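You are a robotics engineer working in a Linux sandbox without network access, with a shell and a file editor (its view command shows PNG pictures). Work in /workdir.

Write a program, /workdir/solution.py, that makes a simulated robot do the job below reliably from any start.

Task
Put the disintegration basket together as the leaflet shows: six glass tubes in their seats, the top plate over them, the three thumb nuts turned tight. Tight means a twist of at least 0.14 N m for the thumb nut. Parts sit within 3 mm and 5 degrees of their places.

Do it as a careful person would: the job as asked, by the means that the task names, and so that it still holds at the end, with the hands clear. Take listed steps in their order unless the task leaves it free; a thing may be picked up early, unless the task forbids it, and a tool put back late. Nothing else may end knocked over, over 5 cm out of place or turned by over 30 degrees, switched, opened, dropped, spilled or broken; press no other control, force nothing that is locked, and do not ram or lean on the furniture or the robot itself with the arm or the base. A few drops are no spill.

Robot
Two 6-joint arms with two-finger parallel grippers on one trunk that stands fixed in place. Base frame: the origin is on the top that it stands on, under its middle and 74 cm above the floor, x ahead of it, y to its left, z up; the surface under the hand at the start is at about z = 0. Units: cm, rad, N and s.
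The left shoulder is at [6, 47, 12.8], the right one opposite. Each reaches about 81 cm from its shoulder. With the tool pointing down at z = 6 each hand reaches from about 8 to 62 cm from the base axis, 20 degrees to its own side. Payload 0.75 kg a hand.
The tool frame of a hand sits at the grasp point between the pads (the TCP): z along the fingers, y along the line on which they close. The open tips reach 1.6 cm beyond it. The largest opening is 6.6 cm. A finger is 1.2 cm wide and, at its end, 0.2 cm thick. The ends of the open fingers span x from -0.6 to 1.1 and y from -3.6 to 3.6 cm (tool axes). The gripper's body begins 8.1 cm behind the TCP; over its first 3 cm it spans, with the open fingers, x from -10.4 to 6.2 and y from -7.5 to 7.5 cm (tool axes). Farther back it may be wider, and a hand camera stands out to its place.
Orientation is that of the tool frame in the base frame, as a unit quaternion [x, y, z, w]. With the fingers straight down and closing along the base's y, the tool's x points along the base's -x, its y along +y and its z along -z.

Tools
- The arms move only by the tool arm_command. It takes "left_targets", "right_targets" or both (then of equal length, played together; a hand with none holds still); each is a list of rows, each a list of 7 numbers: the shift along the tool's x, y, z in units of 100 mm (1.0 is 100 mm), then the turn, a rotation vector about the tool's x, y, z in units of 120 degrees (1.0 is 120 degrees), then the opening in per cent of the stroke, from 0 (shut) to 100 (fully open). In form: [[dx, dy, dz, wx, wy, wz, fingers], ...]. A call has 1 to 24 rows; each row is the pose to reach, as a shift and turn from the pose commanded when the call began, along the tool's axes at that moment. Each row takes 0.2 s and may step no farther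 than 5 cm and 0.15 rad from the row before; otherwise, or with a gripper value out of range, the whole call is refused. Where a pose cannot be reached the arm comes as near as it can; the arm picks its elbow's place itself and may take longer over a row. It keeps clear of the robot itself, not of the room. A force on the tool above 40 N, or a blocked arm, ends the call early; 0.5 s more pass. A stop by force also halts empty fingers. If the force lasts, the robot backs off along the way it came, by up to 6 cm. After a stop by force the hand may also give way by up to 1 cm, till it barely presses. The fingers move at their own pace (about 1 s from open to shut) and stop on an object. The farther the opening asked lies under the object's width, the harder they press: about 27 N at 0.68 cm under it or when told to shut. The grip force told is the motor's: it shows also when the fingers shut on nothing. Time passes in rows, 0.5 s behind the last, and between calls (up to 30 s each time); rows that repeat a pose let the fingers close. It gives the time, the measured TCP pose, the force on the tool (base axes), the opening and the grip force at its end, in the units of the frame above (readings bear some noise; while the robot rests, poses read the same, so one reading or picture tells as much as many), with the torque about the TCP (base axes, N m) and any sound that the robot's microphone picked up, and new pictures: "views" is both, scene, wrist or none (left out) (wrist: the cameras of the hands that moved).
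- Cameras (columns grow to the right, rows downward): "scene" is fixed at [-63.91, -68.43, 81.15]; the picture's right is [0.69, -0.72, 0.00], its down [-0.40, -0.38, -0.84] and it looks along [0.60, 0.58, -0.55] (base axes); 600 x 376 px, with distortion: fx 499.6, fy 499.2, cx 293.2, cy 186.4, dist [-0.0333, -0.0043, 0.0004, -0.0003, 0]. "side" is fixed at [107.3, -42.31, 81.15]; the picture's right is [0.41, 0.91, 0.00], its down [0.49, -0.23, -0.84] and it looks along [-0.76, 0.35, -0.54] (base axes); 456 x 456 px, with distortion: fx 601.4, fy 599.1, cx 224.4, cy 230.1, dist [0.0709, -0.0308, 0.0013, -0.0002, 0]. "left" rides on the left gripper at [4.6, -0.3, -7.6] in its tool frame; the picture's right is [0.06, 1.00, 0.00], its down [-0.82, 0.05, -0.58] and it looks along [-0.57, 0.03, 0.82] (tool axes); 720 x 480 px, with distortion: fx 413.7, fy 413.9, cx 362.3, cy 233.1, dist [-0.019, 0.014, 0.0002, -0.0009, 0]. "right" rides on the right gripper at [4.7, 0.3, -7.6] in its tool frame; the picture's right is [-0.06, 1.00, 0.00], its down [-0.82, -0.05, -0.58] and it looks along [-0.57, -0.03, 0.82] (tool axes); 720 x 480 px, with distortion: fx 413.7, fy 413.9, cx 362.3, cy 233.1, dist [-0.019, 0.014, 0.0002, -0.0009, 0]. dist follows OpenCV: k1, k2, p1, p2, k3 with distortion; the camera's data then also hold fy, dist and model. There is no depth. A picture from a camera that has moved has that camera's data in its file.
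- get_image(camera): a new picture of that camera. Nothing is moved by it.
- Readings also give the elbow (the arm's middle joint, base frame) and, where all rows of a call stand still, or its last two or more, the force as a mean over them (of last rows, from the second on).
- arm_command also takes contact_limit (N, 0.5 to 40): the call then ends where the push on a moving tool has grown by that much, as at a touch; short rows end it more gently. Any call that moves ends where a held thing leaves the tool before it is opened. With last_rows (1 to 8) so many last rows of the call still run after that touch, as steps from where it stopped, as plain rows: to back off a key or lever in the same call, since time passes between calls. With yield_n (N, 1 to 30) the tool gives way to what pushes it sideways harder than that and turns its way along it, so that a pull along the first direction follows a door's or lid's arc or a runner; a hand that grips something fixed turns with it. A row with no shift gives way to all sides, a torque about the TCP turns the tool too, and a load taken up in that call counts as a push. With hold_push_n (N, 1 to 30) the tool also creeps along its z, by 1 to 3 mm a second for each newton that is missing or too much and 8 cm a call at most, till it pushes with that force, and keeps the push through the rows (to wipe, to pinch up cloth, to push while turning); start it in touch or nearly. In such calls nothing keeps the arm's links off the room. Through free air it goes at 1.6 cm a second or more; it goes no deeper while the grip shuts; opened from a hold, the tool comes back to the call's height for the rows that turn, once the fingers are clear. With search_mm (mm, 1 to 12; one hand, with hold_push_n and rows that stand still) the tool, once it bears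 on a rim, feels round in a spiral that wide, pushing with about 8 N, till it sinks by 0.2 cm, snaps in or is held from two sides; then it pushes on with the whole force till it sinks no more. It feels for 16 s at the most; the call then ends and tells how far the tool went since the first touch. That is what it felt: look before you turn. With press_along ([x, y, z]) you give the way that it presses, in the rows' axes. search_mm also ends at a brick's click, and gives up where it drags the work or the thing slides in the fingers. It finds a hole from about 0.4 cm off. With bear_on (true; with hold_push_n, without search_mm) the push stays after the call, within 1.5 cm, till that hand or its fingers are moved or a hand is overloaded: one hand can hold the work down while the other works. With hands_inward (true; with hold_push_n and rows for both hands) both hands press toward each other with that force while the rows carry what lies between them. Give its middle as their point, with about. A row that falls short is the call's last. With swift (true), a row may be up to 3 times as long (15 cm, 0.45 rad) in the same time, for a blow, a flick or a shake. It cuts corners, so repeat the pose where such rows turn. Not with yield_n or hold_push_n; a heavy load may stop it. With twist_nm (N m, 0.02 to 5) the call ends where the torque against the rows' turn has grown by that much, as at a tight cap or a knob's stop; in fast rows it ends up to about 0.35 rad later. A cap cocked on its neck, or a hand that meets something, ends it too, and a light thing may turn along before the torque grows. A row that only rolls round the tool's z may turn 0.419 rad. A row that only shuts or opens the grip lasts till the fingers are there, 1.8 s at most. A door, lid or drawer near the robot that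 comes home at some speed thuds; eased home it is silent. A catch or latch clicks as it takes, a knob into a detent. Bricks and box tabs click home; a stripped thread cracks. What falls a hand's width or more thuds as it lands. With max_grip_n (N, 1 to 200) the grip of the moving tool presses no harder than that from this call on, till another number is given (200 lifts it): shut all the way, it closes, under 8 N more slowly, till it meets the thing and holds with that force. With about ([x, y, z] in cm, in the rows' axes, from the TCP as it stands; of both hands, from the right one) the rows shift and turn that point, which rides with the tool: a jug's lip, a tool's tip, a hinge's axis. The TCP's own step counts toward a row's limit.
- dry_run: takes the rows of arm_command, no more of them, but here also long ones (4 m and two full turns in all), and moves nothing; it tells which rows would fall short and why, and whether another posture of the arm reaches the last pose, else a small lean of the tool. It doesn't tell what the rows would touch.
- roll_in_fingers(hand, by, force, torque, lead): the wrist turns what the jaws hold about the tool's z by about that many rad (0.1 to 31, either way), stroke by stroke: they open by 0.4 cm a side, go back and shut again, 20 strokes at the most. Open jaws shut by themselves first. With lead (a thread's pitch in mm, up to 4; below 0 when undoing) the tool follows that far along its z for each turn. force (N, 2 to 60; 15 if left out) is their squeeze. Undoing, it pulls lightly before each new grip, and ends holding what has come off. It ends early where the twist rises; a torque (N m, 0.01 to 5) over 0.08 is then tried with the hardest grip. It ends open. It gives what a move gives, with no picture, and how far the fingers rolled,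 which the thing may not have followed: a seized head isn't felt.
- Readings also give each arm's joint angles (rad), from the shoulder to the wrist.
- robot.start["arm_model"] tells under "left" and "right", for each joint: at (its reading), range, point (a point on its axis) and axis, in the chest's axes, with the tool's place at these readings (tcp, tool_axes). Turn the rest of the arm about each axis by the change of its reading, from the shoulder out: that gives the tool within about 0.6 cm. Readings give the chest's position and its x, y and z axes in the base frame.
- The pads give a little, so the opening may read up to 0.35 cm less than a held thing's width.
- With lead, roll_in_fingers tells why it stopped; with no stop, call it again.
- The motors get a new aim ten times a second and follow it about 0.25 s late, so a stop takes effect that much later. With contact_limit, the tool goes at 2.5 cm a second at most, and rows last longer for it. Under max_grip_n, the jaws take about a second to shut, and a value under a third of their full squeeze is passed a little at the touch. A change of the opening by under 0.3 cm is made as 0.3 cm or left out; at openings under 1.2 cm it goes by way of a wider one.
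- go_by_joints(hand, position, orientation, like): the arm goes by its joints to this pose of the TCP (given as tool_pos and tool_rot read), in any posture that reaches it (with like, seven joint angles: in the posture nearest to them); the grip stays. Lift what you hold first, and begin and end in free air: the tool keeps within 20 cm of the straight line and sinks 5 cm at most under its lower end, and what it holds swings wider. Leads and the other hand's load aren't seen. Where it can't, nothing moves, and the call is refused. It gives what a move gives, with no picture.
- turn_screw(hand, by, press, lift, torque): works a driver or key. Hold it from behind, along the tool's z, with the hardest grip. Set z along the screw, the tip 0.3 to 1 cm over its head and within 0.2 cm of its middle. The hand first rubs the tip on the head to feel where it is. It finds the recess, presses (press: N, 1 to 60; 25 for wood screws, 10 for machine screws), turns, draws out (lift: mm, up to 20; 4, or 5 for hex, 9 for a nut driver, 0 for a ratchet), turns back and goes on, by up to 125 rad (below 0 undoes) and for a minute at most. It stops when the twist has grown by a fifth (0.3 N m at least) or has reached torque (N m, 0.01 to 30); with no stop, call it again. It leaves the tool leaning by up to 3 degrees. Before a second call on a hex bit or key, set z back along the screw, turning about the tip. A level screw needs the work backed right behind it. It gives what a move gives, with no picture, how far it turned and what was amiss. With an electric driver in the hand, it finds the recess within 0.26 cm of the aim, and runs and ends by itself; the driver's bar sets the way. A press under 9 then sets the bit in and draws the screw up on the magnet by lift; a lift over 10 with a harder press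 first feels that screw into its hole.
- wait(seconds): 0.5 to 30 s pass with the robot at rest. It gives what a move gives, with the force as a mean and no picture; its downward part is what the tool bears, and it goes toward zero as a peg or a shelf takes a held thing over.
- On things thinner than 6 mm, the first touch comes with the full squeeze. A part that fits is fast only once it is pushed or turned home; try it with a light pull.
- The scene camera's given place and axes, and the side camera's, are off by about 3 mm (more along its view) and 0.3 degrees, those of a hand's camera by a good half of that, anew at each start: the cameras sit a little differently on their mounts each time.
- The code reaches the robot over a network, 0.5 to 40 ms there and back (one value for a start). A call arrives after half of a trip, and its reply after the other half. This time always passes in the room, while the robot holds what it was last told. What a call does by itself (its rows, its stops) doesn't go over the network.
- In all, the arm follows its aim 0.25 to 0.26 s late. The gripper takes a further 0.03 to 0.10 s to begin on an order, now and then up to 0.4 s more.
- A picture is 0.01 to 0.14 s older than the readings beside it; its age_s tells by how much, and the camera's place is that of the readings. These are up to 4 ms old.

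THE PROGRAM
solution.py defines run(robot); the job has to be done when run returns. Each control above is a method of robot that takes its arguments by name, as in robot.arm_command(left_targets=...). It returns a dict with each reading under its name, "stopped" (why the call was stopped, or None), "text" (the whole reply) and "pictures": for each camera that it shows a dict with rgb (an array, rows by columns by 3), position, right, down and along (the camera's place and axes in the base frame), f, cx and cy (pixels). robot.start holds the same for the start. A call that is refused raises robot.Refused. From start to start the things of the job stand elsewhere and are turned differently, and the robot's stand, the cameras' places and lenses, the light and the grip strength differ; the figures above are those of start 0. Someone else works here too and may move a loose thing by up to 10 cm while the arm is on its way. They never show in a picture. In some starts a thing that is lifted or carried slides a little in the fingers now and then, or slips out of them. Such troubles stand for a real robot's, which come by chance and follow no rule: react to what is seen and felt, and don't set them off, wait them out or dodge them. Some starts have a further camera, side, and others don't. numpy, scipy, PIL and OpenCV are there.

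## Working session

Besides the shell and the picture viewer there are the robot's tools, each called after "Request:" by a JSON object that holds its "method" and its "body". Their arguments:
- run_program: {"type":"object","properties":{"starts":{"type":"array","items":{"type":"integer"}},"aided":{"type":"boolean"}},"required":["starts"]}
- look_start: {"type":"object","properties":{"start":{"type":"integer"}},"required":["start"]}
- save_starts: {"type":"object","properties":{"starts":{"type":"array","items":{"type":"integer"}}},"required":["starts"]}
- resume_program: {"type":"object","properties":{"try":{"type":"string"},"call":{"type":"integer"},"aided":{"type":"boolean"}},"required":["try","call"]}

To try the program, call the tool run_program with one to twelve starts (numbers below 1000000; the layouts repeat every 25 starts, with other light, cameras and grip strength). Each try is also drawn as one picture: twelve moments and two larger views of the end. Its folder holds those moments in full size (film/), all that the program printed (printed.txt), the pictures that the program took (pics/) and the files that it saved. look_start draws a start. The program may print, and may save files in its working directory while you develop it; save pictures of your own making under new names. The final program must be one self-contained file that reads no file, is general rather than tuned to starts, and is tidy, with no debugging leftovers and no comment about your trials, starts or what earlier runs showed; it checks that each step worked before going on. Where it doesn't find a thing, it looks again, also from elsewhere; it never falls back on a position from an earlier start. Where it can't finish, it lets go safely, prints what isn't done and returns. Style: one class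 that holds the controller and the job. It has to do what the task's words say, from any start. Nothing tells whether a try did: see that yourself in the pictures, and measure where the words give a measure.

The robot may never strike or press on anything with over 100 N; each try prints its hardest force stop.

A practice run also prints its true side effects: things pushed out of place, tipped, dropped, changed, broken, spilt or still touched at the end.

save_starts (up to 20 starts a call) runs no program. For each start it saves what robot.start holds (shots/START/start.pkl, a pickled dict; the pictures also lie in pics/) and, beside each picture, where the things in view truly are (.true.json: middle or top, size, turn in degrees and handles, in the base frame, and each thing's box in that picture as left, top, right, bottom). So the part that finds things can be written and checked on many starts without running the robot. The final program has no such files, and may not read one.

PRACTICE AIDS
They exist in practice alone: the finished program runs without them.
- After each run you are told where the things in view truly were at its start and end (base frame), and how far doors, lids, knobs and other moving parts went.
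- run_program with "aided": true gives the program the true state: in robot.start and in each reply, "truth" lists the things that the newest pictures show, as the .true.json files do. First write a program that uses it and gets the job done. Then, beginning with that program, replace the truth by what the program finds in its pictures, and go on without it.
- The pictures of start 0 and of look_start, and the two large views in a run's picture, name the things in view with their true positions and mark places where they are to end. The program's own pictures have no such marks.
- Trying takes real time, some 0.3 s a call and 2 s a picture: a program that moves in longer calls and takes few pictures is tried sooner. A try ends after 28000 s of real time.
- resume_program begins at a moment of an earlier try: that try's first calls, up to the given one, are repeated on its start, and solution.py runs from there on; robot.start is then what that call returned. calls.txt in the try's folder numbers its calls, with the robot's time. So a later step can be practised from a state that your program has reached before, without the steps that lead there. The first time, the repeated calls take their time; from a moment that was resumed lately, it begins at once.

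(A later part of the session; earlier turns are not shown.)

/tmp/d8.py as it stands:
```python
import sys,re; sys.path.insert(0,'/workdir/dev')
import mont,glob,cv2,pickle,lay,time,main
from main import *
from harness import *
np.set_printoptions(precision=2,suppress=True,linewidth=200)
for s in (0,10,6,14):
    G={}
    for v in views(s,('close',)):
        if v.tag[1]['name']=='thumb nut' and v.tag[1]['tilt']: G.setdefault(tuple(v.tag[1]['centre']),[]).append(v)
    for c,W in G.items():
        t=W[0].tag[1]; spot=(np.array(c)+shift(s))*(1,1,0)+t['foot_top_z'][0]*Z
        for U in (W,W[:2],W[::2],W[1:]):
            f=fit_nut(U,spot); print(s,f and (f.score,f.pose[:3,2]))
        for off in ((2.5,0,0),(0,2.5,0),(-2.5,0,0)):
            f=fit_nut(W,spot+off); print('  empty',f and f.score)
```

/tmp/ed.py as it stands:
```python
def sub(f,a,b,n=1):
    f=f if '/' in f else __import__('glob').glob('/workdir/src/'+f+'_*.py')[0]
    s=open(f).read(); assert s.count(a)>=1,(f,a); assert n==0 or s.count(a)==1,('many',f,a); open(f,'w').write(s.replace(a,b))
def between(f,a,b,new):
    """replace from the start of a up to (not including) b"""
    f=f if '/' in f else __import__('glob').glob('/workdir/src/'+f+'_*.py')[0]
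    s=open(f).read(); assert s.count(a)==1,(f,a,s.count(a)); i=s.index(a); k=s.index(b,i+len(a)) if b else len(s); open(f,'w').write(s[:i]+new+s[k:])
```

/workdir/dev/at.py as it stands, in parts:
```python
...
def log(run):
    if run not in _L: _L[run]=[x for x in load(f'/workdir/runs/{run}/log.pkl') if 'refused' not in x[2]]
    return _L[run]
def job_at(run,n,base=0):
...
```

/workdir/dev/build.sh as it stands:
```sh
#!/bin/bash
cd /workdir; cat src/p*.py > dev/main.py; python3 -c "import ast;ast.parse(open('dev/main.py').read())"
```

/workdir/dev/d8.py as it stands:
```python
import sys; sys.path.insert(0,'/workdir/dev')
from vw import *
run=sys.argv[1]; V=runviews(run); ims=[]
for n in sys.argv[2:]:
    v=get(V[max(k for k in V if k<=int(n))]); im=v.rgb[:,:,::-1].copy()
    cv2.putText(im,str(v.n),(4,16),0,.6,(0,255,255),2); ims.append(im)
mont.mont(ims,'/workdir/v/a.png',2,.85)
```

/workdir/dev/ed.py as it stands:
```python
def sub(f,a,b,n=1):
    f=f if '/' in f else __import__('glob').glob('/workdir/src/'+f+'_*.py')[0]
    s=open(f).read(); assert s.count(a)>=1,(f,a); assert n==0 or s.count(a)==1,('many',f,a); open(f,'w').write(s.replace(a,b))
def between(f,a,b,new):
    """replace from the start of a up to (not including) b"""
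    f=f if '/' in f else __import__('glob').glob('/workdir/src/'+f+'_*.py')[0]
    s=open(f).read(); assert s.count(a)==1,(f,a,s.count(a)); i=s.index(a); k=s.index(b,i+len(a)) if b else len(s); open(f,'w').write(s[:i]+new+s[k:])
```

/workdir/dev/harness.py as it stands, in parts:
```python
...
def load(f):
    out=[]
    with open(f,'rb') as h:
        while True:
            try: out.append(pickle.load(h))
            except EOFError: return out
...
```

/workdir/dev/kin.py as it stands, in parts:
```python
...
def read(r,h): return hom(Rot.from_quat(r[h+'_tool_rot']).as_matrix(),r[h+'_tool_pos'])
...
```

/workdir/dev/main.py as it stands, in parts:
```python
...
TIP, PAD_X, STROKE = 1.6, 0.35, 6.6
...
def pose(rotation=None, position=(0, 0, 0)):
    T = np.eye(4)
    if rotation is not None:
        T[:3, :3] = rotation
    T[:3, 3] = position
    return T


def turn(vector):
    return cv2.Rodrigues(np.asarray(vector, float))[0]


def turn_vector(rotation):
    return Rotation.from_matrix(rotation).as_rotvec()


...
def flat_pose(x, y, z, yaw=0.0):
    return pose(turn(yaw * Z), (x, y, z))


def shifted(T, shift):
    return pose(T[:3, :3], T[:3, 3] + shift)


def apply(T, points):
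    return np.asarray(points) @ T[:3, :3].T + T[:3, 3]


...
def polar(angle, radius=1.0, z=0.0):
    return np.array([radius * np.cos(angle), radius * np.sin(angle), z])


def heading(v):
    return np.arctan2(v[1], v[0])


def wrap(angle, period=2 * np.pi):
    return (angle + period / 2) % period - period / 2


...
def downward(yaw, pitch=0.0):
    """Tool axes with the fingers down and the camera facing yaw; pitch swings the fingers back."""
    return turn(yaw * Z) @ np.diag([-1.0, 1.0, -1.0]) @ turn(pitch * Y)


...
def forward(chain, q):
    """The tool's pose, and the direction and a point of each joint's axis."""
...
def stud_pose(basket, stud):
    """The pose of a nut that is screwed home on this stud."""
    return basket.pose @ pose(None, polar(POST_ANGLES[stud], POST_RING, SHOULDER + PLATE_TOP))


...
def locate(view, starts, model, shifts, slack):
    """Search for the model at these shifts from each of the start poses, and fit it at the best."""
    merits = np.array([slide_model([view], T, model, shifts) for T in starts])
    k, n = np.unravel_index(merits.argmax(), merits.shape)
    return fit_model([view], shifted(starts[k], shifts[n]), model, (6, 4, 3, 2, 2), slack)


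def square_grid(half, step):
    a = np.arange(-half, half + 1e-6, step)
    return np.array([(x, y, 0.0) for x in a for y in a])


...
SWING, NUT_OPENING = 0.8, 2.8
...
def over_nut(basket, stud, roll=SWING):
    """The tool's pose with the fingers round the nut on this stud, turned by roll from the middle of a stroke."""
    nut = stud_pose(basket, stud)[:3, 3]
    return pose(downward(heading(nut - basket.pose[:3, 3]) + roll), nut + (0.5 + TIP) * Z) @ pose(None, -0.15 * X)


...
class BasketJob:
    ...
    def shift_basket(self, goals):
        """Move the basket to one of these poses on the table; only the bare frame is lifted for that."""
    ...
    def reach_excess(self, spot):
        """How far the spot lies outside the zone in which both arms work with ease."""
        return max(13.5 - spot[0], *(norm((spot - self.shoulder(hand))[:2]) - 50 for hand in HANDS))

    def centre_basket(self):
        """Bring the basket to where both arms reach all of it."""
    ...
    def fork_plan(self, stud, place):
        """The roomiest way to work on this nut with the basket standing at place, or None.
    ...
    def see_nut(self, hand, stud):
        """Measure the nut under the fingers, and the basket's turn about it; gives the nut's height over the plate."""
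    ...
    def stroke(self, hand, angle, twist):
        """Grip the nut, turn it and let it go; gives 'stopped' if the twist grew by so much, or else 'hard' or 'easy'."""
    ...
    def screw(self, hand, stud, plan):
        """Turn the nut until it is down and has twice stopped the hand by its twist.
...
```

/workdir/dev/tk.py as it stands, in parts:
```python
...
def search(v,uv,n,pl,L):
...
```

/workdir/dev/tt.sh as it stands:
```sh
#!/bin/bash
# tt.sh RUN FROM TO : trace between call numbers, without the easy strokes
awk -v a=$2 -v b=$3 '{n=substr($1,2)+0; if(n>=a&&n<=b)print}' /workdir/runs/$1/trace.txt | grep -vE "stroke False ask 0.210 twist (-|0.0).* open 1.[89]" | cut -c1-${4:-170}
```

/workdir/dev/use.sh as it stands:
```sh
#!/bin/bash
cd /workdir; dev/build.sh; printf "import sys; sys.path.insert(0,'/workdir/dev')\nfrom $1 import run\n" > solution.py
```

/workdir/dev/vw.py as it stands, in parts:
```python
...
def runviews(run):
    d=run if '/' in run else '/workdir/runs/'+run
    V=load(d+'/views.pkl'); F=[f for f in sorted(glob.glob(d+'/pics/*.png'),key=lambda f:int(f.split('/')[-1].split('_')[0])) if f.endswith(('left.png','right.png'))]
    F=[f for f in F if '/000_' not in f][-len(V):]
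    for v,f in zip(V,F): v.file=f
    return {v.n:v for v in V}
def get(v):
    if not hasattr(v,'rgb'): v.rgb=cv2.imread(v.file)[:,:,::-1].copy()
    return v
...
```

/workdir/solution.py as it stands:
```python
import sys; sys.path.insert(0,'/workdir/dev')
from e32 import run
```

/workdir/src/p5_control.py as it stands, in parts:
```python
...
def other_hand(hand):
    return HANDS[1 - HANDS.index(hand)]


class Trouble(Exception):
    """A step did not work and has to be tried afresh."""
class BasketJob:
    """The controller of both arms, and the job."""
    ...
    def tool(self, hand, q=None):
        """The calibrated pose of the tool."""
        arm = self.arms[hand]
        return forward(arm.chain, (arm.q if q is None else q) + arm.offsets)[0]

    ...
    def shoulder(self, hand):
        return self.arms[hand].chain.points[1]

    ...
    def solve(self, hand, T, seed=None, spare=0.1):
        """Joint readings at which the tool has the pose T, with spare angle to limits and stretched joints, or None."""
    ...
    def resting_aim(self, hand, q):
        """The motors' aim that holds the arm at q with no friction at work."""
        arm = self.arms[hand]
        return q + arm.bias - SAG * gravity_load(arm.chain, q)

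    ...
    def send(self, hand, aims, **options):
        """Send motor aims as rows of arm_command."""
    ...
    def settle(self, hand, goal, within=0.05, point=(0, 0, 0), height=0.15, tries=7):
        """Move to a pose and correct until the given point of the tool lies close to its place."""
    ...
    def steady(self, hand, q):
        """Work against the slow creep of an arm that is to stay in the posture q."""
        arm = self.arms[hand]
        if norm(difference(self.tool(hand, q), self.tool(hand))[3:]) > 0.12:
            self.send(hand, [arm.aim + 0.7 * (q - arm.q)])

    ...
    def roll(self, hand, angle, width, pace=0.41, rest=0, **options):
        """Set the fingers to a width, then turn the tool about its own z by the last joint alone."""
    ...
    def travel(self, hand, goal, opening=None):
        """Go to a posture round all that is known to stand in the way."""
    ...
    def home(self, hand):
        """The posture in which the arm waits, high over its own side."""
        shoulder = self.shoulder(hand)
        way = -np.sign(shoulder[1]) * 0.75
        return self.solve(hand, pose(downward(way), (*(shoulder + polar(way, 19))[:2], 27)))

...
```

```bash
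cd /workdir/dev; cat > d20.py <<'E'
import sys,re; sys.path.insert(0,'/workdir/dev')
from vw import *
for d in sorted(x for p in sys.argv[1:] for x in glob.glob(f'/workdir/runs/{p}_start*')):
    run=d.split('/')[-1]; V=runviews(run); out=[]; L=open(d+'/trace.txt').read().split('\n'); on=False
    for i,l in enumerate(L):
        if 'STEP' in l or 'TROUBLE' in l or not l:
            if out: print(run[:3],run[9:],' '.join(out),'TROUBLE' if 'TROUBLE' in l else '')
            out=[]; on=False; last=None
        if 'stroke' in l and ('ask' in l): m=re.search(r'stroke (\w+) ask ([\d.]+)',l); out.append('<%s %s%s>'%(m[1][:4],m[2][1:4],' OUT' if 'left the tool' in l else ''))
        if m:=re.match(r'\[(\d+) .*nut height (\S+) yaw \S+ \(\(\[(.*?)\], (\S+), \d+\), \[\(\[.*?\], (\S+)\)',l):
            v=get(V[int(m[1])]); b=v.basket; c=np.array(eval(m[3])); stud=min(range(3),key=lambda k:norm(stud_pose(b,k)[:2,3]-c[:2])); seated=stud_pose(b,stud)
            f=locate(v,[shifted(seated,h*Z) for h in (.05,.4)],nut_edges,square_grid(1.5,.05),(.01,.01,.001,.3,.3,.3)); p=apply(inv(v.tool),f.pose[:3,3]); del v.rgb,v.layers,v.free,v.slopes
            rel=float(m[4])-float(m[5])
            if p[2]<2.6: out.append('(%.2f %.2f%s)'%(p[0],p[1],' %+.0f°'%wrap(rel-last,360) if out and out[-1][0]=='<' else ''))
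            last=rel
E
python3 d20.py 034 035 | sed 's/0\././g'
```

```text
034 0 <Fals .21> <Fals .21> <Fals .21> <Fals .21> <Fals .21> <Fals .21> <Fals .21> <Fals .21> <Fals .21> <Fals .21> <Fals .21> <Fals .21> <Fals .21> <Fals .21> <Fals .21> <Fals .21> <Fals .21> <Fals .21> <Fals .21> <Fals .21> <Fals .21> <Fals .21> <True .21> 
034 0 <Fals .21> <Fals .21> <Fals .21> <Fals .21> <Fals .21> <Fals .21> <Fals .21> <Fals .21> <Fals .21> <Fals .21> <Fals .21> <Fals .21> <Fals .21> <Fals .21> <Fals .21> <Fals .21> <Fals .21> <Fals .21> <Fals .21> <Fals .21> <Fals .21> <True .21> TROUBLE
034 1 <Fals .21> <Fals .21> <Fals .21> <Fals .21> <Fals .21> <Fals .21> <Fals .21> <Fals .21> <Fals .21> <Fals .21> <Fals .21> <Fals .21> <Fals .21> <Fals .21> <Fals .21> <Fals .21> <Fals .21> <Fals .21> <Fals .21> <Fals .21> <Fals .21> <Fals .21> <Fals .21> <Fals .21> <True .21> 
034 1 <Fals .21> <Fals .21> <Fals .21> <Fals .21> <Fals .21> <Fals .21> <Fals .21> <Fals .21> <Fals .21> <Fals .21> <Fals .21> <Fals .21> <Fals .21> <Fals .21> <Fals .21> <Fals .21> <Fals .21> <Fals .21> <Fals .21> <Fals .21> <Fals .21> <Fals .21> <Fals .21> <Fals .21> <True .19> 
034 1 <Fals .21> <Fals .21> <Fals .21> <Fals .21> <Fals .21> <Fals .21> <Fals .21> <Fals .21> <Fals .21> <Fals .21> <Fals .21> <Fals .21> <Fals .21> <Fals .21> <Fals .21> <Fals .21> <Fals .21> <Fals .21> <Fals .21> <Fals .21> <Fals .21> <Fals .21> <Fals .21> <Fals .21> TROUBLE
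034 1 <Fals .21> TROUBLE
034 1 <True .21> 
034 10 <Fals .21> <Fals .21> <Fals .21> <Fals .21> <Fals .21> <Fals .21> <Fals .21> <Fals .21> <Fals .21> <Fals .21> <Fals .21> <Fals .21> <Fals .21> <Fals .21> <Fals .21> <Fals .21> <Fals .21> <Fals .21> <Fals .21> <Fals .21> <Fals .21> <Fals .21> <Fals .21> <Fals .21> <Fals .21> <Fals .21> <Fals .21> <Fals .21> <Fals .21> <Fals .21> TROUBLE
034 10 <True .21> 
034 13 <Fals .21> <Fals .21> <Fals .21> <Fals .21> <Fals .21> <Fals .21> <Fals .21> <Fals .21> <Fals .21> <Fals .21> <Fals .21> <Fals .21> <Fals .21> <Fals .21> <Fals .21> <Fals .21> <Fals .21> <Fals .21> <Fals .21> <Fals .21> <Fals .21> <Fals .21> <Fals .21> <Fals .21> <Fals .21> <Fals .21> <Fals .21> <Fals .21> <Fals .21> <Fals .21> <Fals .21> <Fals .21> <Fals .21> <Fals .21> <Fals .21> <Fals .21> <Fals .21> <Fals .21> <Fals .21> <Fals .21> <Fals .21> <Fals .19> <Fals .19> <Fals .19> <Fals .19> TROUBLE
034 13 <True .21> 
034 13 <Fals .21> <Fals .21> <Fals .21> <Fals .21> <Fals .21> <Fals .21> <Fals .21> <Fals .21> <Fals .21> <Fals .21> <Fals .21> <Fals .21> <Fals .21> <Fals .21> <Fals .21> <Fals .21> <Fals .21> <Fals .21> <Fals .21> <Fals .21> <Fals .21> <Fals .21> <Fals .21> <Fals .21> <Fals .21> TROUBLE
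034 14 <Fals .21> <Fals .21> <Fals .21> <Fals .21> <Fals .21> <Fals .21> <Fals .21> <Fals .21> <Fals .21> <Fals .21> <Fals .21> <Fals .21> <Fals .21> <Fals .21> <Fals .21> <Fals .21> <Fals .21> <Fals .21> <Fals .21> <Fals .21> <Fals .21> <Fals .21> <Fals .21> <Fals .21> <True .21> 
034 14 <Fals .21> <Fals .21> <Fals .21> <Fals .21> <Fals .21> <Fals .21> <Fals .21> <Fals .21> <Fals .21> <Fals .21> <Fals .21> <Fals .21> <Fals .21> <Fals .21> <Fals .21> <Fals .21> <Fals .21> <Fals .21> <Fals .21> <Fals .21> <Fals .21> <Fals .21> <Fals .21> <Fals .21> <True .19> TROUBLE
034 14 <Fals .21> <Fals .21> <Fals .21> <Fals .21> <Fals .21> <Fals .21> <Fals .21> <Fals .21> <Fals .21> <Fals .21> <Fals .21> <Fals .21> <Fals .21> <Fals .21> <Fals .21> <Fals .21> <Fals .21> <Fals .21> <Fals .21> <Fals .21> <Fals .21> <Fals .21> <Fals .21> <Fals .21> <Fals .21> <Fals .21> <Fals .21> <Fals .21> <Fals .21> <Fals .21> <Fals .19> <Fals .19> <Fals .19> <Fals .18> <Fals .18> <Fals .18> <Fals .18> <Fals .18> <Fals .18> <Fals .18> <Fals .18> <Fals .18> <Fals .18> <Fals .18> TROUBLE
034 17 <Fals .21> <Fals .21> <Fals .21> <Fals .21> <Fals .21> <Fals .21> <Fals .21> <Fals .21> <Fals .21> <Fals .21> <Fals .21> <Fals .21> <Fals .21> <Fals .21> <Fals .21> <Fals .21> <Fals .21> <Fals .21> <Fals .21> <Fals .21> <Fals .21> <Fals .21> <Fals .21> <Fals .21> <True .21> 
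034 17 <Fals .21> <Fals .21> <Fals .21> <Fals .21> <Fals .21> <Fals .21> <Fals .21> <Fals .21> <Fals .21> <Fals .21> <Fals .21> <Fals .21> <Fals .21> <Fals .21> <Fals .21> <Fals .21> <Fals .21> <Fals .21> <Fals .21> <Fals .21> <Fals .21> <Fals .21> <Fals .21> <Fals .21> <True .21> 
034 17 <Fals .21> <Fals .21> <Fals .21> <Fals .21> <Fals .21> <Fals .21> <Fals .21> <Fals .21> <Fals .21> <Fals .21> <Fals .21> <Fals .21> <Fals .21> <Fals .21> <Fals .21> <Fals .21> <Fals .21> <Fals .21> <Fals .21> <Fals .21> <Fals .21> <Fals .21> <Fals .21> <Fals .21> <True .19> 
034 18 <Fals .21> <Fals .21> <Fals .21> <Fals .21> <Fals .21> <Fals .21> <Fals .21> <Fals .19> <Fals .19> <Fals .19> <Fals .19> <Fals .19> <Fals .19> <Fals .19> <Fals .19> <Fals .19> <Fals .19> <Fals .19> <Fals .19> <Fals .19> <Fals .19> <Fals .19> <Fals .19> <Fals .19> <Fals .18> <Fals .18> <Fals .18> <Fals .18> <Fals .18> <Fals .18> <Fals .18> <Fals .16> <Fals .16> <Fals .16> <Fals .16> TROUBLE
034 22 <Fals .21> <Fals .21> <Fals .21> <Fals .21> <Fals .21> <Fals .21> <Fals .21> <Fals .21> <Fals .21> <Fals .21> <Fals .21> <Fals .21> <Fals .21> <Fals .21> <Fals .21> <Fals .21> <Fals .21> <Fals .21> <Fals .21> <Fals .21> <Fals .21> <Fals .21> <Fals .21> <Fals .21> <True .19> <True .18> 
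034 22 <Fals .21> <Fals .21> <Fals .21> <Fals .21> <Fals .21> <Fals .21> <Fals .21> <Fals .21> <Fals .21> <Fals .21> <Fals .21> <Fals .21> <Fals .21> <Fals .21> <Fals .21> <Fals .21> <Fals .21> <Fals .21> <Fals .21> <Fals .21> <Fals .21> <Fals .21> <Fals .21> <Fals .21> <True .21> 
034 22 <Fals .21> <Fals .21> <Fals .21> <Fals .21> <Fals .21> <Fals .21> <Fals .21> <Fals .21> <Fals .21> <Fals .21> <Fals .21> <Fals .21> <Fals .21> <Fals .21> <Fals .21> <Fals .21> <Fals .21> <Fals .21> <Fals .21> <Fals .21> <Fals .21> <Fals .21> <Fals .21> <Fals .21> <True .19> Traceback (most recent call last):
  File "/workdir/dev/d20.py", line 13, in <module>
    rel=float(m[4])-float(m[5])
                    ~~~~~^^^^^^
ValueError: could not convert string to float: '118.0)]'
```

```bash
cd /workdir/dev; sed -i 's/(\\S+)\\)'"'"',l)/([-\\d.]+)\\)'"'"',l)/' d20.py; grep -n "re.match" d20.py; python3 d20.py 035 | sed 's/0\././g'
```

```text
10:        if m:=re.match(r'\[(\d+) .*nut height (\S+) yaw \S+ \(\(\[(.*?)\], (\S+), \d+\), \[\(\[.*?\], ([-\d.]+)\)',l):
035 0 (.12 .10) (.01 .01) (.01 -.01) (.04 -.00) (.04 -.06) (.02 -.06) (.02 .04) (.03 .00) (.16 .06) <hard .20> (.03 .09 -51°) <hard .20> (.08 -.01 -51°) <stop .20> (.16 -.14 -30°) <stop .18> (.35 -.03 -3°) 
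035 0 (.21 -.21) (-.07 -.00) (.02 -.04) (.01 .06) (.06 .05) (.03 -.09) (.03 .02) (.03 -.04) <hard .20> (.03 -.01 +89°) <stop .20> (.19 .16 -13°) <stop .20> (.47 .02 -9°) 
035 0 (.15 -.12) (.02 .00) (-.00 -.02) (-.02 -.02) (-.02 -.04) (.00 .00) (.01 -.01) (-.04 -.05) (-.02 -.03) (-.05 -.04) (-.00 .01) <hard .20> (-.04 -.06 -49°) <stop .20> (-.08 .01 -30°) <hard .20 OUT> (-1.48 .53 +0°) TROUBLE
035 10 (.17 -.05) (.07 -.11) (-.08 .02) (.02 -.03) (-.03 .06) (.03 .07) (.06 .01) (.02 -.01) (.23 -.07) <stop .20> (.55 -.08 -22°) <stop .20> (.65 -.03 -10°) 
035 10 (.10 .09) (-.03 .06) (.06 .02) (-.05 -.01) (-.04 .02) (.06 -.05) (-.02 .01) (.06 -.01) <hard .20> (.29 .03 +92°) <stop .20> (.37 -.09 -17°) <stop .20> (.43 .00 -9°) 
035 13 (.12 .02) (.04 -.02) (-.05 .07) (-.01 -.02) (-.04 -.08) (.06 -.06) (.04 -.06) (-.01 -.02) (-.11 -.08) <hard .20> (.07 .12 -129°) <stop .20> (-.01 .03 -21°) <stop .20> (-.08 .03 -21°) 
035 13 (.19 -.10) (.09 .01) (.05 .05) (.12 -.00) (.11 -.09) (.07 -.02) (.03 -.02) (.06 -.01) (.14 -.06) <hard .20> (.27 .14 -27°) <stop .20> (.50 -.01 -23°) <stop .20> (.66 .01 -6°) 
035 18 (.45 -.14) (-.11 -.01) (-.07 -.02) (-.07 -.05) (-.08 .01) TROUBLE
```

```bash
cd /workdir; python3 - <<'E'
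import sys; sys.path.insert(0,'dev')
from ed import *
between('p8','    def screw(self','    def next_step','''    def screw(self, hand, stud, plan):
        """Turn the nut until it is down and has stopped the hand by its twist, twice if the fork holds.

        The fingers draw the basket along, so they keep their place till the nut has to be in the middle of the pads.
        """
        basket, arm = self.basket, self.arms[hand]
        height = self.see_nut(hand, stud)
        start, hard, stops = over_nut(basket, stud), 0, 0
        for _ in range(30):
            if stops == 2 or hard > 10 or norm(stud_pose(basket, plan.second)[:2, 3] - plan.post[:2]) > 1.3:
                break
            self.steady(other_hand(hand), plan.path[0])
            nut = apply(inv(start), stud_pose(basket, stud)[:3, 3])[:2]
            on_pads = np.clip(nut, (0.15 if hard else -0.25, -0.25), (0.4, 0.25))
            self.settle(hand, start @ flat_pose(*(nut - on_pads), 0), 0.12, (0, 0, TIP), 0.12)
            self.send(hand, [self.resting_aim(hand, arm.q)])
            angle = 0.9 if hard or height < 0.13 else 2 * SWING
            for _ in range(3):
                felt = self.stroke(hand, angle, np.clip(0.23 - 0.015 * hard, 0.17, 0.2))
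                if felt != 'easy':
                    break
            height = self.see_nut(hand, stud)
            hard, stops = hard + (felt != 'easy'), stops + (felt == 'stopped' and height < 0.25)
        if not stops:
            raise Trouble('a nut does not come tight')

''')
E
dev/build.sh; dev/tt.sh 035_start13 395 530 220;  dev/tt.sh 035_start13 835 870 220
```

```text
[398 466s]   SUNK 0.26/0.55 calls 7 off [-0.02 -0.04] F [ -2.9 -11.4   6.8]
[399 466s]   held nut [0.24 0.   1.98] [-0.01  0.   -1.  ] 0.95 err [0.37 0.11 0.04] t2
[399 466s]   see basket [17.74 -0.66  0.13] d [0.16 0.01 0.01 0.  ] 0.80/104 err [0.26 0.05 0.1 ] t0
[401 468s]   grip right 2.56 -> 2.58 [18.91 -4.15 11.08]
[403 470s]   see basket [17.82 -0.53  0.09] d [ 0.13  0.08  0.14 -0.04] 0.88/182 err [0.23 0.09 0.06] t0
[403 470s] STEP 10 [0, 1, 2, 3, 4, 5] True {1} set() cpu 26
[403 470s]  tighten
[403 470s]  shift_basket
[406 480s]   see basket [17.92 -0.53  0.02] d [ 0.45  0.1  -0.   -0.06] 0.83/206 err [ 0.33  0.08 -0.  ] t0
[417 492s]   grip right 0.00 -> 1.06 [17.89 -0.49 11.5 ]
[420 495s]   press lag [-0.04  0.07  0.  ] F [ 2.3 12.5  1.5]
[422 497s]   grip right 2.26 -> 2.28 [17.83 -0.52 11.51]
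[434 520s]   see basket [17.89 -0.56  0.08] d [ 0.04  0.08  0.01 -0.02] 0.83/280 err [0.31 0.05 0.05] t0
[435 523s] TROUBLE there is no room for both hands ['tighten:1954']
[435 523s]  recover
[435 523s] survey
[483 587s]   see basket [17.86 -0.58  0.13] d [-0.26  0.09 -0.02  0.05] 0.88/280 err [0.28 0.04 0.1 ] t0
[484 590s]   found 8 [('b', 17.9, -0.6, 4.7, 1.0), ('n', 17.6, -35.2, 1.4, 0.3700000047683716), ('n', 8.1, -33.8, 1.4, 0.3499999940395355)]
[484 590s] STEP 11 [0, 1, 2, 3, 4, 5] True {1} set() cpu 36
[484 590s]  tighten
[484 590s]  shift_basket
[486 597s]   see basket [17.73 -0.69  0.04] d [ 0.21 -0.13 -0.12 -0.09] 0.91/204 err [ 0.14 -0.08  0.01] t0
[495 607s]   grip left 0.00 -> 1.06 [17.76 -0.73 11.68]
[498 610s]   press lag [-0.02  0.05 -0.02] F [-1.4  7.3  0.5]
[500 612s]   grip left 2.26 -> 2.28 [17.76 -0.68 11.67]
[512 634s]   see basket [17.81 -0.39  0.09] d [ 0.11  0.08  0.02 -0.  ] 0.84/280 err [0.22 0.12 0.06] t0
[513 638s] TROUBLE there is no room for both hands ['tighten:1954']
[513 638s]  recover
[513 638s] survey
[835 1099s]   SUNK 0.54/0.55 calls 8 off [-0.02 -0.07] F [-1.5 -6.9  3.9]
[836 1099s]   held nut [ 0.19 -0.    2.12] [ 0.24  0.   -0.97] 0.85 err [ 0.38  0.04 -0.  ] t0
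[836 1099s]   see basket [18.02  0.27  0.07] d [-0.46  0.05 -0.02  0.01] 0.89/75 err [0.24 0.06 0.05] t0
[838 1101s]   grip right 2.52 -> 2.51 [17.18 -2.98 10.78]
[840 1103s]   see basket [18.    0.25  0.02] d [ 0.9  -0.02 -0.02 -0.05] 0.91/140 err [ 0.23  0.14 -0.01] t0
[840 1103s] STEP 16 [0, 1, 2, 3, 4, 5] True {0, 1} {1} cpu 59
[840 1103s]  tighten
[840 1103s]  shift_basket
[843 1113s]   see basket [18.07  0.23 -0.  ] d [-0.28  0.07 -0.03 -0.02] 0.79/184 err [ 0.29  0.11 -0.03] t0
[850 1121s]   grip right 0.00 -> 1.06 [18.09  0.32 11.71]
[853 1125s]   press lag [ 0.08 -0.15 -0.04] F [ -3.7 -14.6   0.5]
[855 1127s]   grip right 2.26 -> 2.28 [18.12  0.07 11.71]
[867 1149s]   see basket [18.07 -0.    0.02] d [-0.03  0.02  0.02 -0.02] 0.91/254 err [ 0.17 -0.01 -0.01] t0
[868 1153s] TROUBLE there is no room for both hands ['tighten:1954']
[868 1153s]  recover
[868 1153s] survey
```

```bash
cd /workdir/dev; cat > d21.py <<'E'
from at import *
import sys
run,n,stud=sys.argv[1],int(sys.argv[2]),int(sys.argv[3])
j=job_at(run,n); b=j.basket; print(b.pose[:3,3],np.degrees(heading(b.pose[:3,0])),b.nuts,b.tight)
for yaw in range(-180,180,10):
    P=b.pose@flat_pose(0,0,0,np.radians(yaw)); p=j.fork_plan(stud,P)
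    print(yaw,'nut at %.0f'%np.degrees(heading(stud_pose(Record(pose=P),stud)[:3,3]-P[:3,3])),p and '%s room %.2f merit %.2f second %d'%(p.hand,p.room,p.merit,p.second))
E
python3 d21.py 035_start13 403 1 > /tmp/a; python3 d21.py 035_start13 435 1 > /tmp/b; paste /tmp/a /tmp/b | column -t -s$'\t'
```

```text
bash: column: command not found
```

```bash
paste /tmp/a /tmp/b; cd /workdir/dev; python3 - <<'E'
from at import *
for n in (403,435,484,513,840,868):
    j=job_at('035_start13',n); print(n,j.basket.pose[:3,3],np.degrees(heading(j.basket.pose[:3,0])),[(p.kind,p.pose[:3,3]) for p in j.parts],j.parts[0] is j.basket)
print(j.leaflet[0][:12].reshape(3,4))
E
```

```text
[17.74 -0.66  0.13] 78.0356250416222 {1} set()	[17.81 -0.57  0.1 ] 85.58465073087248 {1} set()
-180 nut at 107 None	-180 nut at 115 None
-170 nut at 117 None	-170 nut at 125 None
-160 nut at 127 None	-160 nut at 135 None
-150 nut at 137 None	-150 nut at 145 None
-140 nut at 147 None	-140 nut at 155 None
-130 nut at 157 left room 0.57 merit 0.57 second 2	-130 nut at 165 left room 0.33 merit 0.33 second 2
-120 nut at 167 left room 0.13 merit 0.13 second 2	-120 nut at 175 right room 0.34 merit 0.22 second 0
-110 nut at 178 right room 0.37 merit 0.25 second 0	-110 nut at -175 right room 0.17 merit 0.17 second 0
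-100 nut at -172 right room 0.13 merit 0.13 second 0	-100 nut at -165 right room 0.57 merit 0.57 second 0
-90 nut at -162 right room 0.62 merit 0.62 second 0	-90 nut at -154 None
-80 nut at -152 None	-80 nut at -144 None
-70 nut at -142 None	-70 nut at -134 None
-60 nut at -132 None	-60 nut at -124 None
-50 nut at -122 None	-50 nut at -114 None
-40 nut at -112 None	-40 nut at -104 None
-30 nut at -102 None	-30 nut at -94 None
-20 nut at -92 None	-20 nut at -84 None
-10 nut at -81 None	-10 nut at -74 None
0 nut at -71 None	0 nut at -64 None
10 nut at -61 None	10 nut at -54 right room 2.01 merit 1.88 second 2
20 nut at -51 right room 2.00 merit 1.76 second 2	20 nut at -44 right room 1.77 merit 1.41 second 2
30 nut at -41 right room 2.04 merit 1.64 second 2	30 nut at -34 right room 2.08 merit 1.76 second 2
40 nut at -31 right room 1.57 merit 1.33 second 2	40 nut at -24 right room 2.15 merit 2.00 second 2
50 nut at -21 right room 1.58 merit 1.58 second 2	50 nut at -14 right room 1.12 merit 1.00 second 2
60 nut at -11 right room 1.47 merit 1.23 second 2	60 nut at -4 right room 0.97 merit 0.61 second 2
70 nut at -1 left room 0.43 merit 0.07 second 0	70 nut at 6 left room 1.78 merit 1.42 second 0
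80 nut at 8 left room 1.50 merit 1.26 second 0	80 nut at 16 left room 2.05 merit 1.88 second 0
90 nut at 18 left room 2.25 merit 1.88 second 0	90 nut at 26 left room 2.18 merit 2.00 second 0
100 nut at 28 left room 2.14 merit 1.88 second 0	100 nut at 36 left room 2.10 merit 1.76 second 0
110 nut at 38 left room 2.11 merit 1.76 second 0	110 nut at 46 left room 1.78 merit 1.42 second 0
120 nut at 48 left room 2.03 merit 1.76 second 0	120 nut at 55 None
130 nut at 58 None	130 nut at 65 None
140 nut at 68 None	140 nut at 75 None
150 nut at 78 None	150 nut at 85 None
160 nut at 88 None	160 nut at 95 None
170 nut at 98 None	170 nut at 105 None
403 [17.74 -0.66  0.13] 78.0356250416222 [('basket', array([17.74, -0.66,  0.13])), ('nut', array([ 17.75, -35.12,   0.8 ])), ('nut', array([  8.  , -33.88,   0.8 ]))] True
435 [17.81 -0.57  0.1 ] 85.58465073087248 [('basket', array([17.81, -0.57,  0.1 ])), ('nut', array([ 17.75, -35.12,   0.8 ])), ('nut', array([  8.  , -33.88,   0.8 ]))] True
484 [17.86 -0.58  0.13] 85.24304082944487 [('basket', array([17.86, -0.58,  0.13])), ('nut', array([ 17.62, -35.25,   0.8 ])), ('nut', array([  8.12, -33.75,   0.8 ]))] True
513 [17.73 -0.4   0.09] 94.35848839146465 [('basket', array([17.73, -0.4 ,  0.09])), ('nut', array([ 17.62, -35.25,   0.8 ])), ('nut', array([  8.12, -33.75,   0.8 ]))] True
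840 [18.02  0.27  0.07] 164.7387103007366 [('basket', array([18.02,  0.27,  0.07]))] True
868 [18.05 -0.03  0.04] -161.0293693077355 [('basket', array([18.05, -0.03,  0.04]))] True
[[  0.86  -0.08  -0.5  -33.62]
 [  0.09   1.     0.    -0.74]
 [  0.5   -0.05   0.87 -31.28]]
```

```bash
cd /workdir; python3 - <<'E'
import sys; sys.path.insert(0,'dev')
from ed import *
between('p8','    def tighten(self','        hand, helper = plan.hand','''    def turn_for_fork(self, stud):
        """Turn the basket to the middle of a range in which both hands have room for this nut."""
        basket, yaws = self.basket, np.radians(np.arange(-180, 180, 10))
        plans = [self.fork_plan(stud, basket.pose @ flat_pose(0, 0, 0, yaw)) for yaw in yaws]
        if not any(plans) or self.reach_excess(basket.pose[:3, 3]) > 2.5:
            return self.centre_basket()
        merits = np.array([plan.merit if plan else -2 for plan in plans])
        merits = 2 * merits + np.roll(merits, 1) + np.roll(merits, -1) - 0.6 * np.abs(yaws)
        self.shift_basket([plans[k].place for k in np.argsort(-merits) if plans[k]])

    def tighten(self, stud):
        """Screw a nut down and twist it tight, while the other hand keeps the basket from spinning."""
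        basket = self.basket
        for room in (1.3, 0.8, 0.3):
            plan = self.fork_plan(stud, basket.pose)
            if plan and plan.room > room:
                break
            self.turn_for_fork(stud)
        else:
            raise Trouble('there is no room for both hands')
''')
E
dev/build.sh; dev/tt.sh 035_start10 735 1015 190 | grep -v "nut height"
```

```text
[745 1034s]   see basket [18.04  1.92 -0.02] d [-0.05 -0.01 -0.01 -0.03] 0.97/250 err [-0.36 -0.08 -0.05] t0
[746 1037s] STEP 14 [0, 1, 2, 3, 4, 5] True {0, 2} {0, 2} cpu 45
[753 1052s]  take nut z [ 0.32 -0.61 -0.72] o 3.4 c -1.4
[755 1054s]   see nut [ 17.42 -37.37   0.94] d [-0.05 -0.03 -0.02 -0.  ] 0.77/60 err [-0.69 -0.2  -0.07] t90
[767 1066s]   grip right 0.00 -> 0.0 [ 16.93 -35.79   5.34]
[767 1066s] TROUBLE the fingers missed the nut ['next_nut:1883', 'turn_upright:1696', 'take:1630']
[767 1066s]  recover
[768 1072s] survey
[816 1133s]   see basket [18.05  1.92 -0.05] d [-0.12 -0.    0.01 -0.06] 0.96/247 err [-0.35 -0.08 -0.07] t0
[817 1136s]   found 8 [('b', 18.1, 1.9, 4.5, 1.0), ('n', 14.0, 23.1, 1.4, 0.3100000023841858)]
[817 1136s] STEP 15 [0, 1, 2, 3, 4, 5] True {0, 2} {0, 2} cpu 52
[823 1149s] STEP 16 [0, 1, 2, 3, 4, 5] True {0, 2} {0, 2} cpu 53
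[823 1149s] TROUBLE a nut was not found ['next_nut:1865']
[823 1149s]  recover
[824 1152s] survey
[872 1214s]   see basket [18.05  1.91 -0.03] d [-0.   -0.02  0.   -0.04] 0.94/253 err [-0.35 -0.09 -0.05] t0
[873 1217s]   found 8 [('b', 18.0, 1.9, 4.5, 1.0), ('n', 12.0, -25.1, 1.4, 0.28)]
[873 1217s] STEP 17 [0, 1, 2, 3, 4, 5] True {0, 2} {0, 2} cpu 58
[879 1230s] STEP 18 [0, 1, 2, 3, 4, 5] True {0, 2} {0, 2} cpu 59
[879 1230s] TROUBLE a nut was not found ['next_nut:1865']
[879 1230s]  recover
[880 1233s] survey
[928 1296s]   see basket [18.04  1.91 -0.04] d [-0.03 -0.02 -0.01 -0.06] 0.94/250 err [-0.36 -0.09 -0.06] t0
[929 1299s]   found 8 [('b', 18.0, 1.9, 4.5, 1.0), ('n', 13.8, 16.5, 1.4, 0.27)]
[929 1299s] STEP 19 [0, 1, 2, 3, 4, 5] True {0, 2} {0, 2} cpu 64
[935 1312s] STEP 20 [0, 1, 2, 3, 4, 5] True {0, 2} {0, 2} cpu 65
[935 1312s] TROUBLE a nut was not found ['next_nut:1865']
[935 1312s]  recover
[936 1316s] survey
[984 1378s]   see basket [18.09  1.93 -0.05] d [-0.12  0.04  0.02 -0.06] 0.94/253 err [-0.31 -0.08 -0.07] t0
[985 1382s]   found 8 [('b', 18.1, 1.9, 4.5, 1.0), ('n', 17.4, -37.8, 0.6, 0.35)]
[985 1382s] STEP 21 [0, 1, 2, 3, 4, 5] True {0, 2} {0, 2} cpu 70
[992 1397s]  take nut z [ 0.33 -0.61 -0.72] o 3.4 c -2.2
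[994 1401s]   see nut [ 17.41 -37.32   0.98] d [-0.17 -0.15 -0.07 -0.02] 0.74/61 err [-0.7  -0.14 -0.03] t90
[1012 1424s]   grip right 0.00 -> 0.0 [ 16.96 -35.85   5.39]
[1012 1424s] TROUBLE the fingers missed the nut ['next_nut:1883', 'turn_upright:1696', 'take:1630']
```

```bash
cd /workdir/dev; python3 - <<'E'
from at import *
L=log('035_start10')
for k in range(753,768):
    r=L[k][2]
    if 'right_tool_pos' in r: print(k,L[k][0],len(L[k][1].get('right_targets',[])),r['right_tool_pos'],r['right_joint angles'],r['right_contact_force'],r['stopped'])
print(L[760][2]['text'][:900])
j=job_at('035_start10',755); print(j.arms['right'].chain.limits)
E
python3 d8.py 035_start10 748 750 755 765
```

```text
754 arm_command 3 [15.44, -35.34, 4.38] [1.4, -0.026, 0.0, 2.492, -0.389, 1.316, 2.71] [-0.8, -7.8, 0.1] None
756 arm_command 2 [15.74, -35.46, 3.86] [1.388, -0.012, 0.0, 2.503, -0.4, 1.288, 2.716] [-1.1, 1.9, 5.2] None
757 arm_command 5 [16.2, -36.43, 2.78] [1.36, 0.005, 0.0, 2.541, -0.424, 1.229, 2.721] [-1.5, 3.7, 5.5] None
758 arm_command 3 [16.2, -36.44, 2.78] [1.36, 0.005, 0.0, 2.541, -0.426, 1.229, 2.721] [-0.4, 2.7, 5.0] None
759 arm_command 3 [16.19, -36.46, 2.77] [1.36, 0.005, 0.0, 2.543, -0.426, 1.229, 2.721] [-1.6, 1.8, 5.6] None
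760 arm_command 3 [16.29, -36.81, 3.03] [1.354, 0.005, 0.0, 2.543, -0.428, 1.248, 2.723] [-0.9, -1.3, 0.1] None
761 arm_command 3 [16.34, -36.59, 3.23] [1.356, 0.005, 0.0, 2.532, -0.428, 1.26, 2.733] [-1.0, 2.6, 5.3] None
762 arm_command 4 [16.37, -36.53, 3.19] [1.356, 0.005, 0.0, 2.531, -0.428, 1.257, 2.737] [-0.1, 3.6, 3.7] None
763 arm_command 4 [16.39, -36.51, 3.17] [1.358, 0.009, 0.0, 2.531, -0.429, 1.258, 2.744] [-0.6, 2.6, 4.9] None
764 arm_command 4 [16.36, -36.56, 3.13] [1.354, 0.009, 0.0, 2.531, -0.426, 1.255, 2.731] [0.2, 5.8, 2.5] None
766 arm_command 1 [16.13, -35.77, 4.56] [1.375, 0.0, 0.0, 2.484, -0.412, 1.34, 2.737] [0.8, -1.1, -8.8] None
767 arm_command 3 [16.14, -35.65, 4.65] [1.377, 0.0, 0.0, 2.478, -0.41, 1.346, 2.737] [0.3, -2.7, -6.3] None
clock: 1058.9
left_tool_pos: [19.89, 34.52, 27.12]
left_tool_rot: [0.353, 0.936, 0.005, -0.005]
left_contact_force: [1.6, -2.0, 1.4]
left_ft_torque: [-0.07, -0.09, 0.02]
left_opening: 6.6
left_grasp_force: 0.1
left_joint angles: [0.738, -0.548, 0.0, 1.932, -0.007, 1.772, 0.016]
left_elbow: [-1.81, 54.09, 41.5]
right_tool_pos: [16.29, -36.81, 3.03]
right_tool_rot: [0.485, 0.798, -0.204, 0.293]
right_contact_force: [-0.9, -1.3, 0.1]
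right_ft_torque: [0.15, 0.02, -0.03]
right_opening: 3.4
right_grasp_force: 0.0
right_joint angles: [1.354, 0.005, 0.0, 2.543, -0.428, 1.248, 2.723]
right_elbow: [7.29, -41.01, 42.81]
right hand out of reach, approached as far as the arm can: row 2 (row 2: the arm would meet the robot's body; short by 0.8 cm and 0.0 rad)
right joints allow a turn about the tool's z of: [0.349, -5.76]
chest position: [-0.01, -0.0, 12.8]
chest axes: [[1.0, 0.0, 0.0], [0.0, 1.0, 0.
[[-3.05  3.05]
 [-1.82  1.22]
 [ 0.03  3.11]
 [-3.05  3.05]
 [-1.83  2.2 ]
 [-3.05  3.05]]
```

```bash
cd /workdir/dev; cat > d22.py <<'E'
from at import *
import sys
for d in sorted(x for p in sys.argv[1:] for x in glob.glob(f'/workdir/runs/{p}_start*')):
    try: L=load(d+'/log.pkl')
    except Exception: continue
    last=-99
    for k,x in enumerate(L):
        r=x[2]
        if 'refused' in r: print(d[14:],k,'REFUSED',x[0],r['refused'][:150]); continue
        for l in r.get('text','').split('\n'):
            if 'out of reach' in l or 'meet' in l:
                h=l.split()[0]
                if k-last>10: print(d[14:],k,r.get(h+'_tool_pos'),r.get(h+'_joint angles'),l[52:170])
                last=k
E
python3 d22.py 01? 02? 03? | cut -c1-260 | tail -50; python3 - <<'E'
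from at import *
print(log('035_start10')[0][2]['arm_model'].keys(), log('035_start10')[0][2].keys())
j=job_at('035_start10',758); a=j.arms['right']; T,ax,P=forward(a.chain,a.q); print(P,T)
print(apply(T,[(-12,0,-14),(-12,0,-9),(6.2,0,-9),(0,7.5,-9),(0,-7.5,-9)]))
E
```

```text
011_start18 7 [21.53, -33.71, 4.65] [0.646, -0.646, 0.0, 2.88, 0.169, 0.384, -0.23] m can: row 2 (row 2: the arm would meet the robot's body; short by 1.3 cm and 0.052 rad)
011_start18 9 REFUSED arm_command row 1 steps farther than a row can; nothing moved
027_start6 168 [20.7, -0.13, 11.17] [1.26, 0.48, 0.0, 1.276, 0.016, 1.36, 2.915] m can: row 1 (row 1: the arm can't take that pose from this posture; short by 0.0 cm and 0.052 rad)
028_start6 102 [19.79, -0.63, 10.65] [1.267, 0.471, 0.0, 1.309, 0.037, 1.356, 3.044] m can: row 5 (row 5: joint 6 at its end (1 is at the shoulder); short by 0.3 cm and 0.035 rad)
035_start10 749 [15.9, -35.11, 7.97] [1.18, -0.382, 0.0, 2.519, -0.246, 1.269, -0.719] m can: row 17 (row 17: the arm would meet the robot's body; short by 0.6 cm and 0.0 rad)
dict_keys(['left', 'right']) dict_keys(['stopped', 'text', 'clock', 'left_tool_pos', 'left_tool_rot', 'left_contact_force', 'left_ft_torque', 'left_opening', 'left_grasp_force', 'left_joint angles', 'left_elbow', 'right_tool_pos', 'right_tool_rot', 'right_contact_force', 'right_ft_torque', 'right_opening', 'right_grasp_force', 'right_joint angles', 'right_elbow', 'chest position', 'chest axes', 'truth', 'pictures', 'arm_model'])
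[[  5.99 -47.     8.  ]
 [  5.99 -47.    12.8 ]
 [  7.27 -41.03  42.77]
 [  9.61 -30.07  26.2 ]
 [ 10.79 -24.59  17.92]
 [ 13.62 -30.8    9.98]] [[ -0.37   0.89   0.27  16.2 ]
 [  0.66   0.45  -0.59 -36.44]
 [ -0.65  -0.04  -0.76   2.78]
 [  0.     0.     0.     1.  ]]
[[ 16.8  -36.1   21.21]
 [ 18.16 -39.07  17.42]
 [ 11.49 -26.98   5.56]
 [ 20.44 -27.69   9.32]
 [  7.09 -34.5    9.88]]
```

```bash
cd /workdir; cat > dev/e33.py <<'E'
from trace_ import *
def run(robot):
    j=BasketJob(robot); h='right'; a=j.arms[h]; rng=np.random.default_rng(0); out=[]
    j.travel(h,j.home(h)); S=j.shoulder(h)
    begin=forward(a.chain,a.aim)[0]
    while len(out)<500:
        way=rng.uniform(-.3,1.9); p=S*(1,1,0)+polar(way,rng.uniform(9,24),rng.uniform(1.5,14))
        T=pose(turn(rng.uniform(0,1.0)*polar(rng.uniform(0,6.3)))@downward(rng.uniform(0,6.3)),p)
        q=j.solve(h,T)
        if q is None: continue
        Ms=[inv(begin)@j.tool(h,a.q+s*(q+ (0,0,0,0,0,0)-a.q)) for s in (.25,.5,.75)]+[inv(begin)@T]
        rows=[[*map(float,np.r_[M[:3,3]/10,turn_vector(M[:3,:3])/np.radians(120),100])] for M in Ms]
        try: r=robot.dry_run(right_targets=rows)['text']
        except robot.Refused as e: r='REFUSED '+str(e)
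        out.append((T,q,r))
    pickle.dump((a.chain,out),open('dry.pkl','wb'))
    for T,q,r in out[:8]: print(r[:300])
E
dev/use.sh e33
```

```text
(no output)
```

Request:
{"method": "run_program", "body": {"starts": [10], "aided": true}}

```text
start 10: the program ran to its end; ended at 20 s after 502 calls; force stops 0; side effects: none; picture: runs/038_start10/film.png
truly, at the start (base frame, cm): basket frame middle [24.9, -6.5, 4.6], turned -12.0 degrees; basket tube middle [8.1, 31.9, 3.9], turned -178.0 degrees; basket tube middle [15.7, 8.1, 3.9], turned 142.0 degrees; basket tube middle [28.9, 32.1, 1.3], turned -9.0 degrees; basket tube middle [23.6, 25.1, 4.7], turned -93.0 degrees; basket tube middle [21.9, 17.3, 4.7], turned -85.0 degrees; basket tube middle [25.2, 8.3, 3.9], turned -36.0 degrees; basket top plate middle [24.5, -19.4, 3.1], turned -103.0 degrees; thumb nut middle [18.4, -37.7, 1.0], turned -154.0 degrees; thumb nut middle [18.7, -41.2, 0.6], turned -6.0 degrees; thumb nut middle [35.3, -36.0, 0.6], turned -137.0 degrees; basket leaflet middle [44.0, -10.9, 13.3], turned -95.0 degrees; basket tube holder middle [19.7, 19.5, 1.0], turned -93.0 degrees; top plate holder middle [19.4, -25.7, 0.4], turned -68.0 degrees
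truly, at the end (base frame, cm): basket frame middle [24.9, -6.5, 4.6], turned -12.0 degrees; basket tube middle [8.1, 31.9, 3.9], turned -178.0 degrees; basket tube middle [15.7, 8.1, 3.9], turned 142.0 degrees; basket tube middle [28.9, 32.1, 1.3], turned -9.0 degrees; basket tube middle [23.6, 25.1, 4.7], turned -93.0 degrees; basket tube middle [21.9, 17.3, 4.7], turned -85.0 degrees; basket tube middle [25.2, 8.3, 3.9], turned -36.0 degrees; basket top plate middle [24.5, -19.4, 3.1], turned -103.0 degrees; thumb nut middle [18.4, -37.7, 1.0], turned -154.0 degrees; thumb nut middle [18.7, -41.2, 0.6], turned -6.0 degrees; thumb nut middle [35.3, -36.0, 0.6], turned -137.0 degrees; basket leaflet middle [44.0, -10.9, 13.3], turned -95.0 degrees; top plate holder middle [19.4, -25.7, 0.4], turned -68.0 degrees; basket tube holder middle [19.7, 19.5, 1.0], turned -93.0 degrees
right hand would fall short: row 4 (row 4: the arm would meet the robot's body; short by 6.0 cm and 0.279 rad; no clear posture reaches the last pose from here)
every row is in reach
right hand would fall short: row 4 (row 4: the arm would meet the robot's body; short by 1.4 cm and 0.175 rad; no clear posture reaches the last pose from here)
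right hand would fall short: row 4 (row 4: the arm would meet the robot's body; short by 4.6 cm and 0.506 rad; no clear posture reaches the last pose from here; it does with the tool turned by [-0.209, 0.157, -0.035] rad about the base axes)
right hand would fall short: row 4 (row 4: joint 6 at its end (1 is at the shoulder); short by 0.5 cm and 1.274 rad; another posture of the arm reaches the last pose)
every row is in reach
every row is in reach
every row is in reach
```

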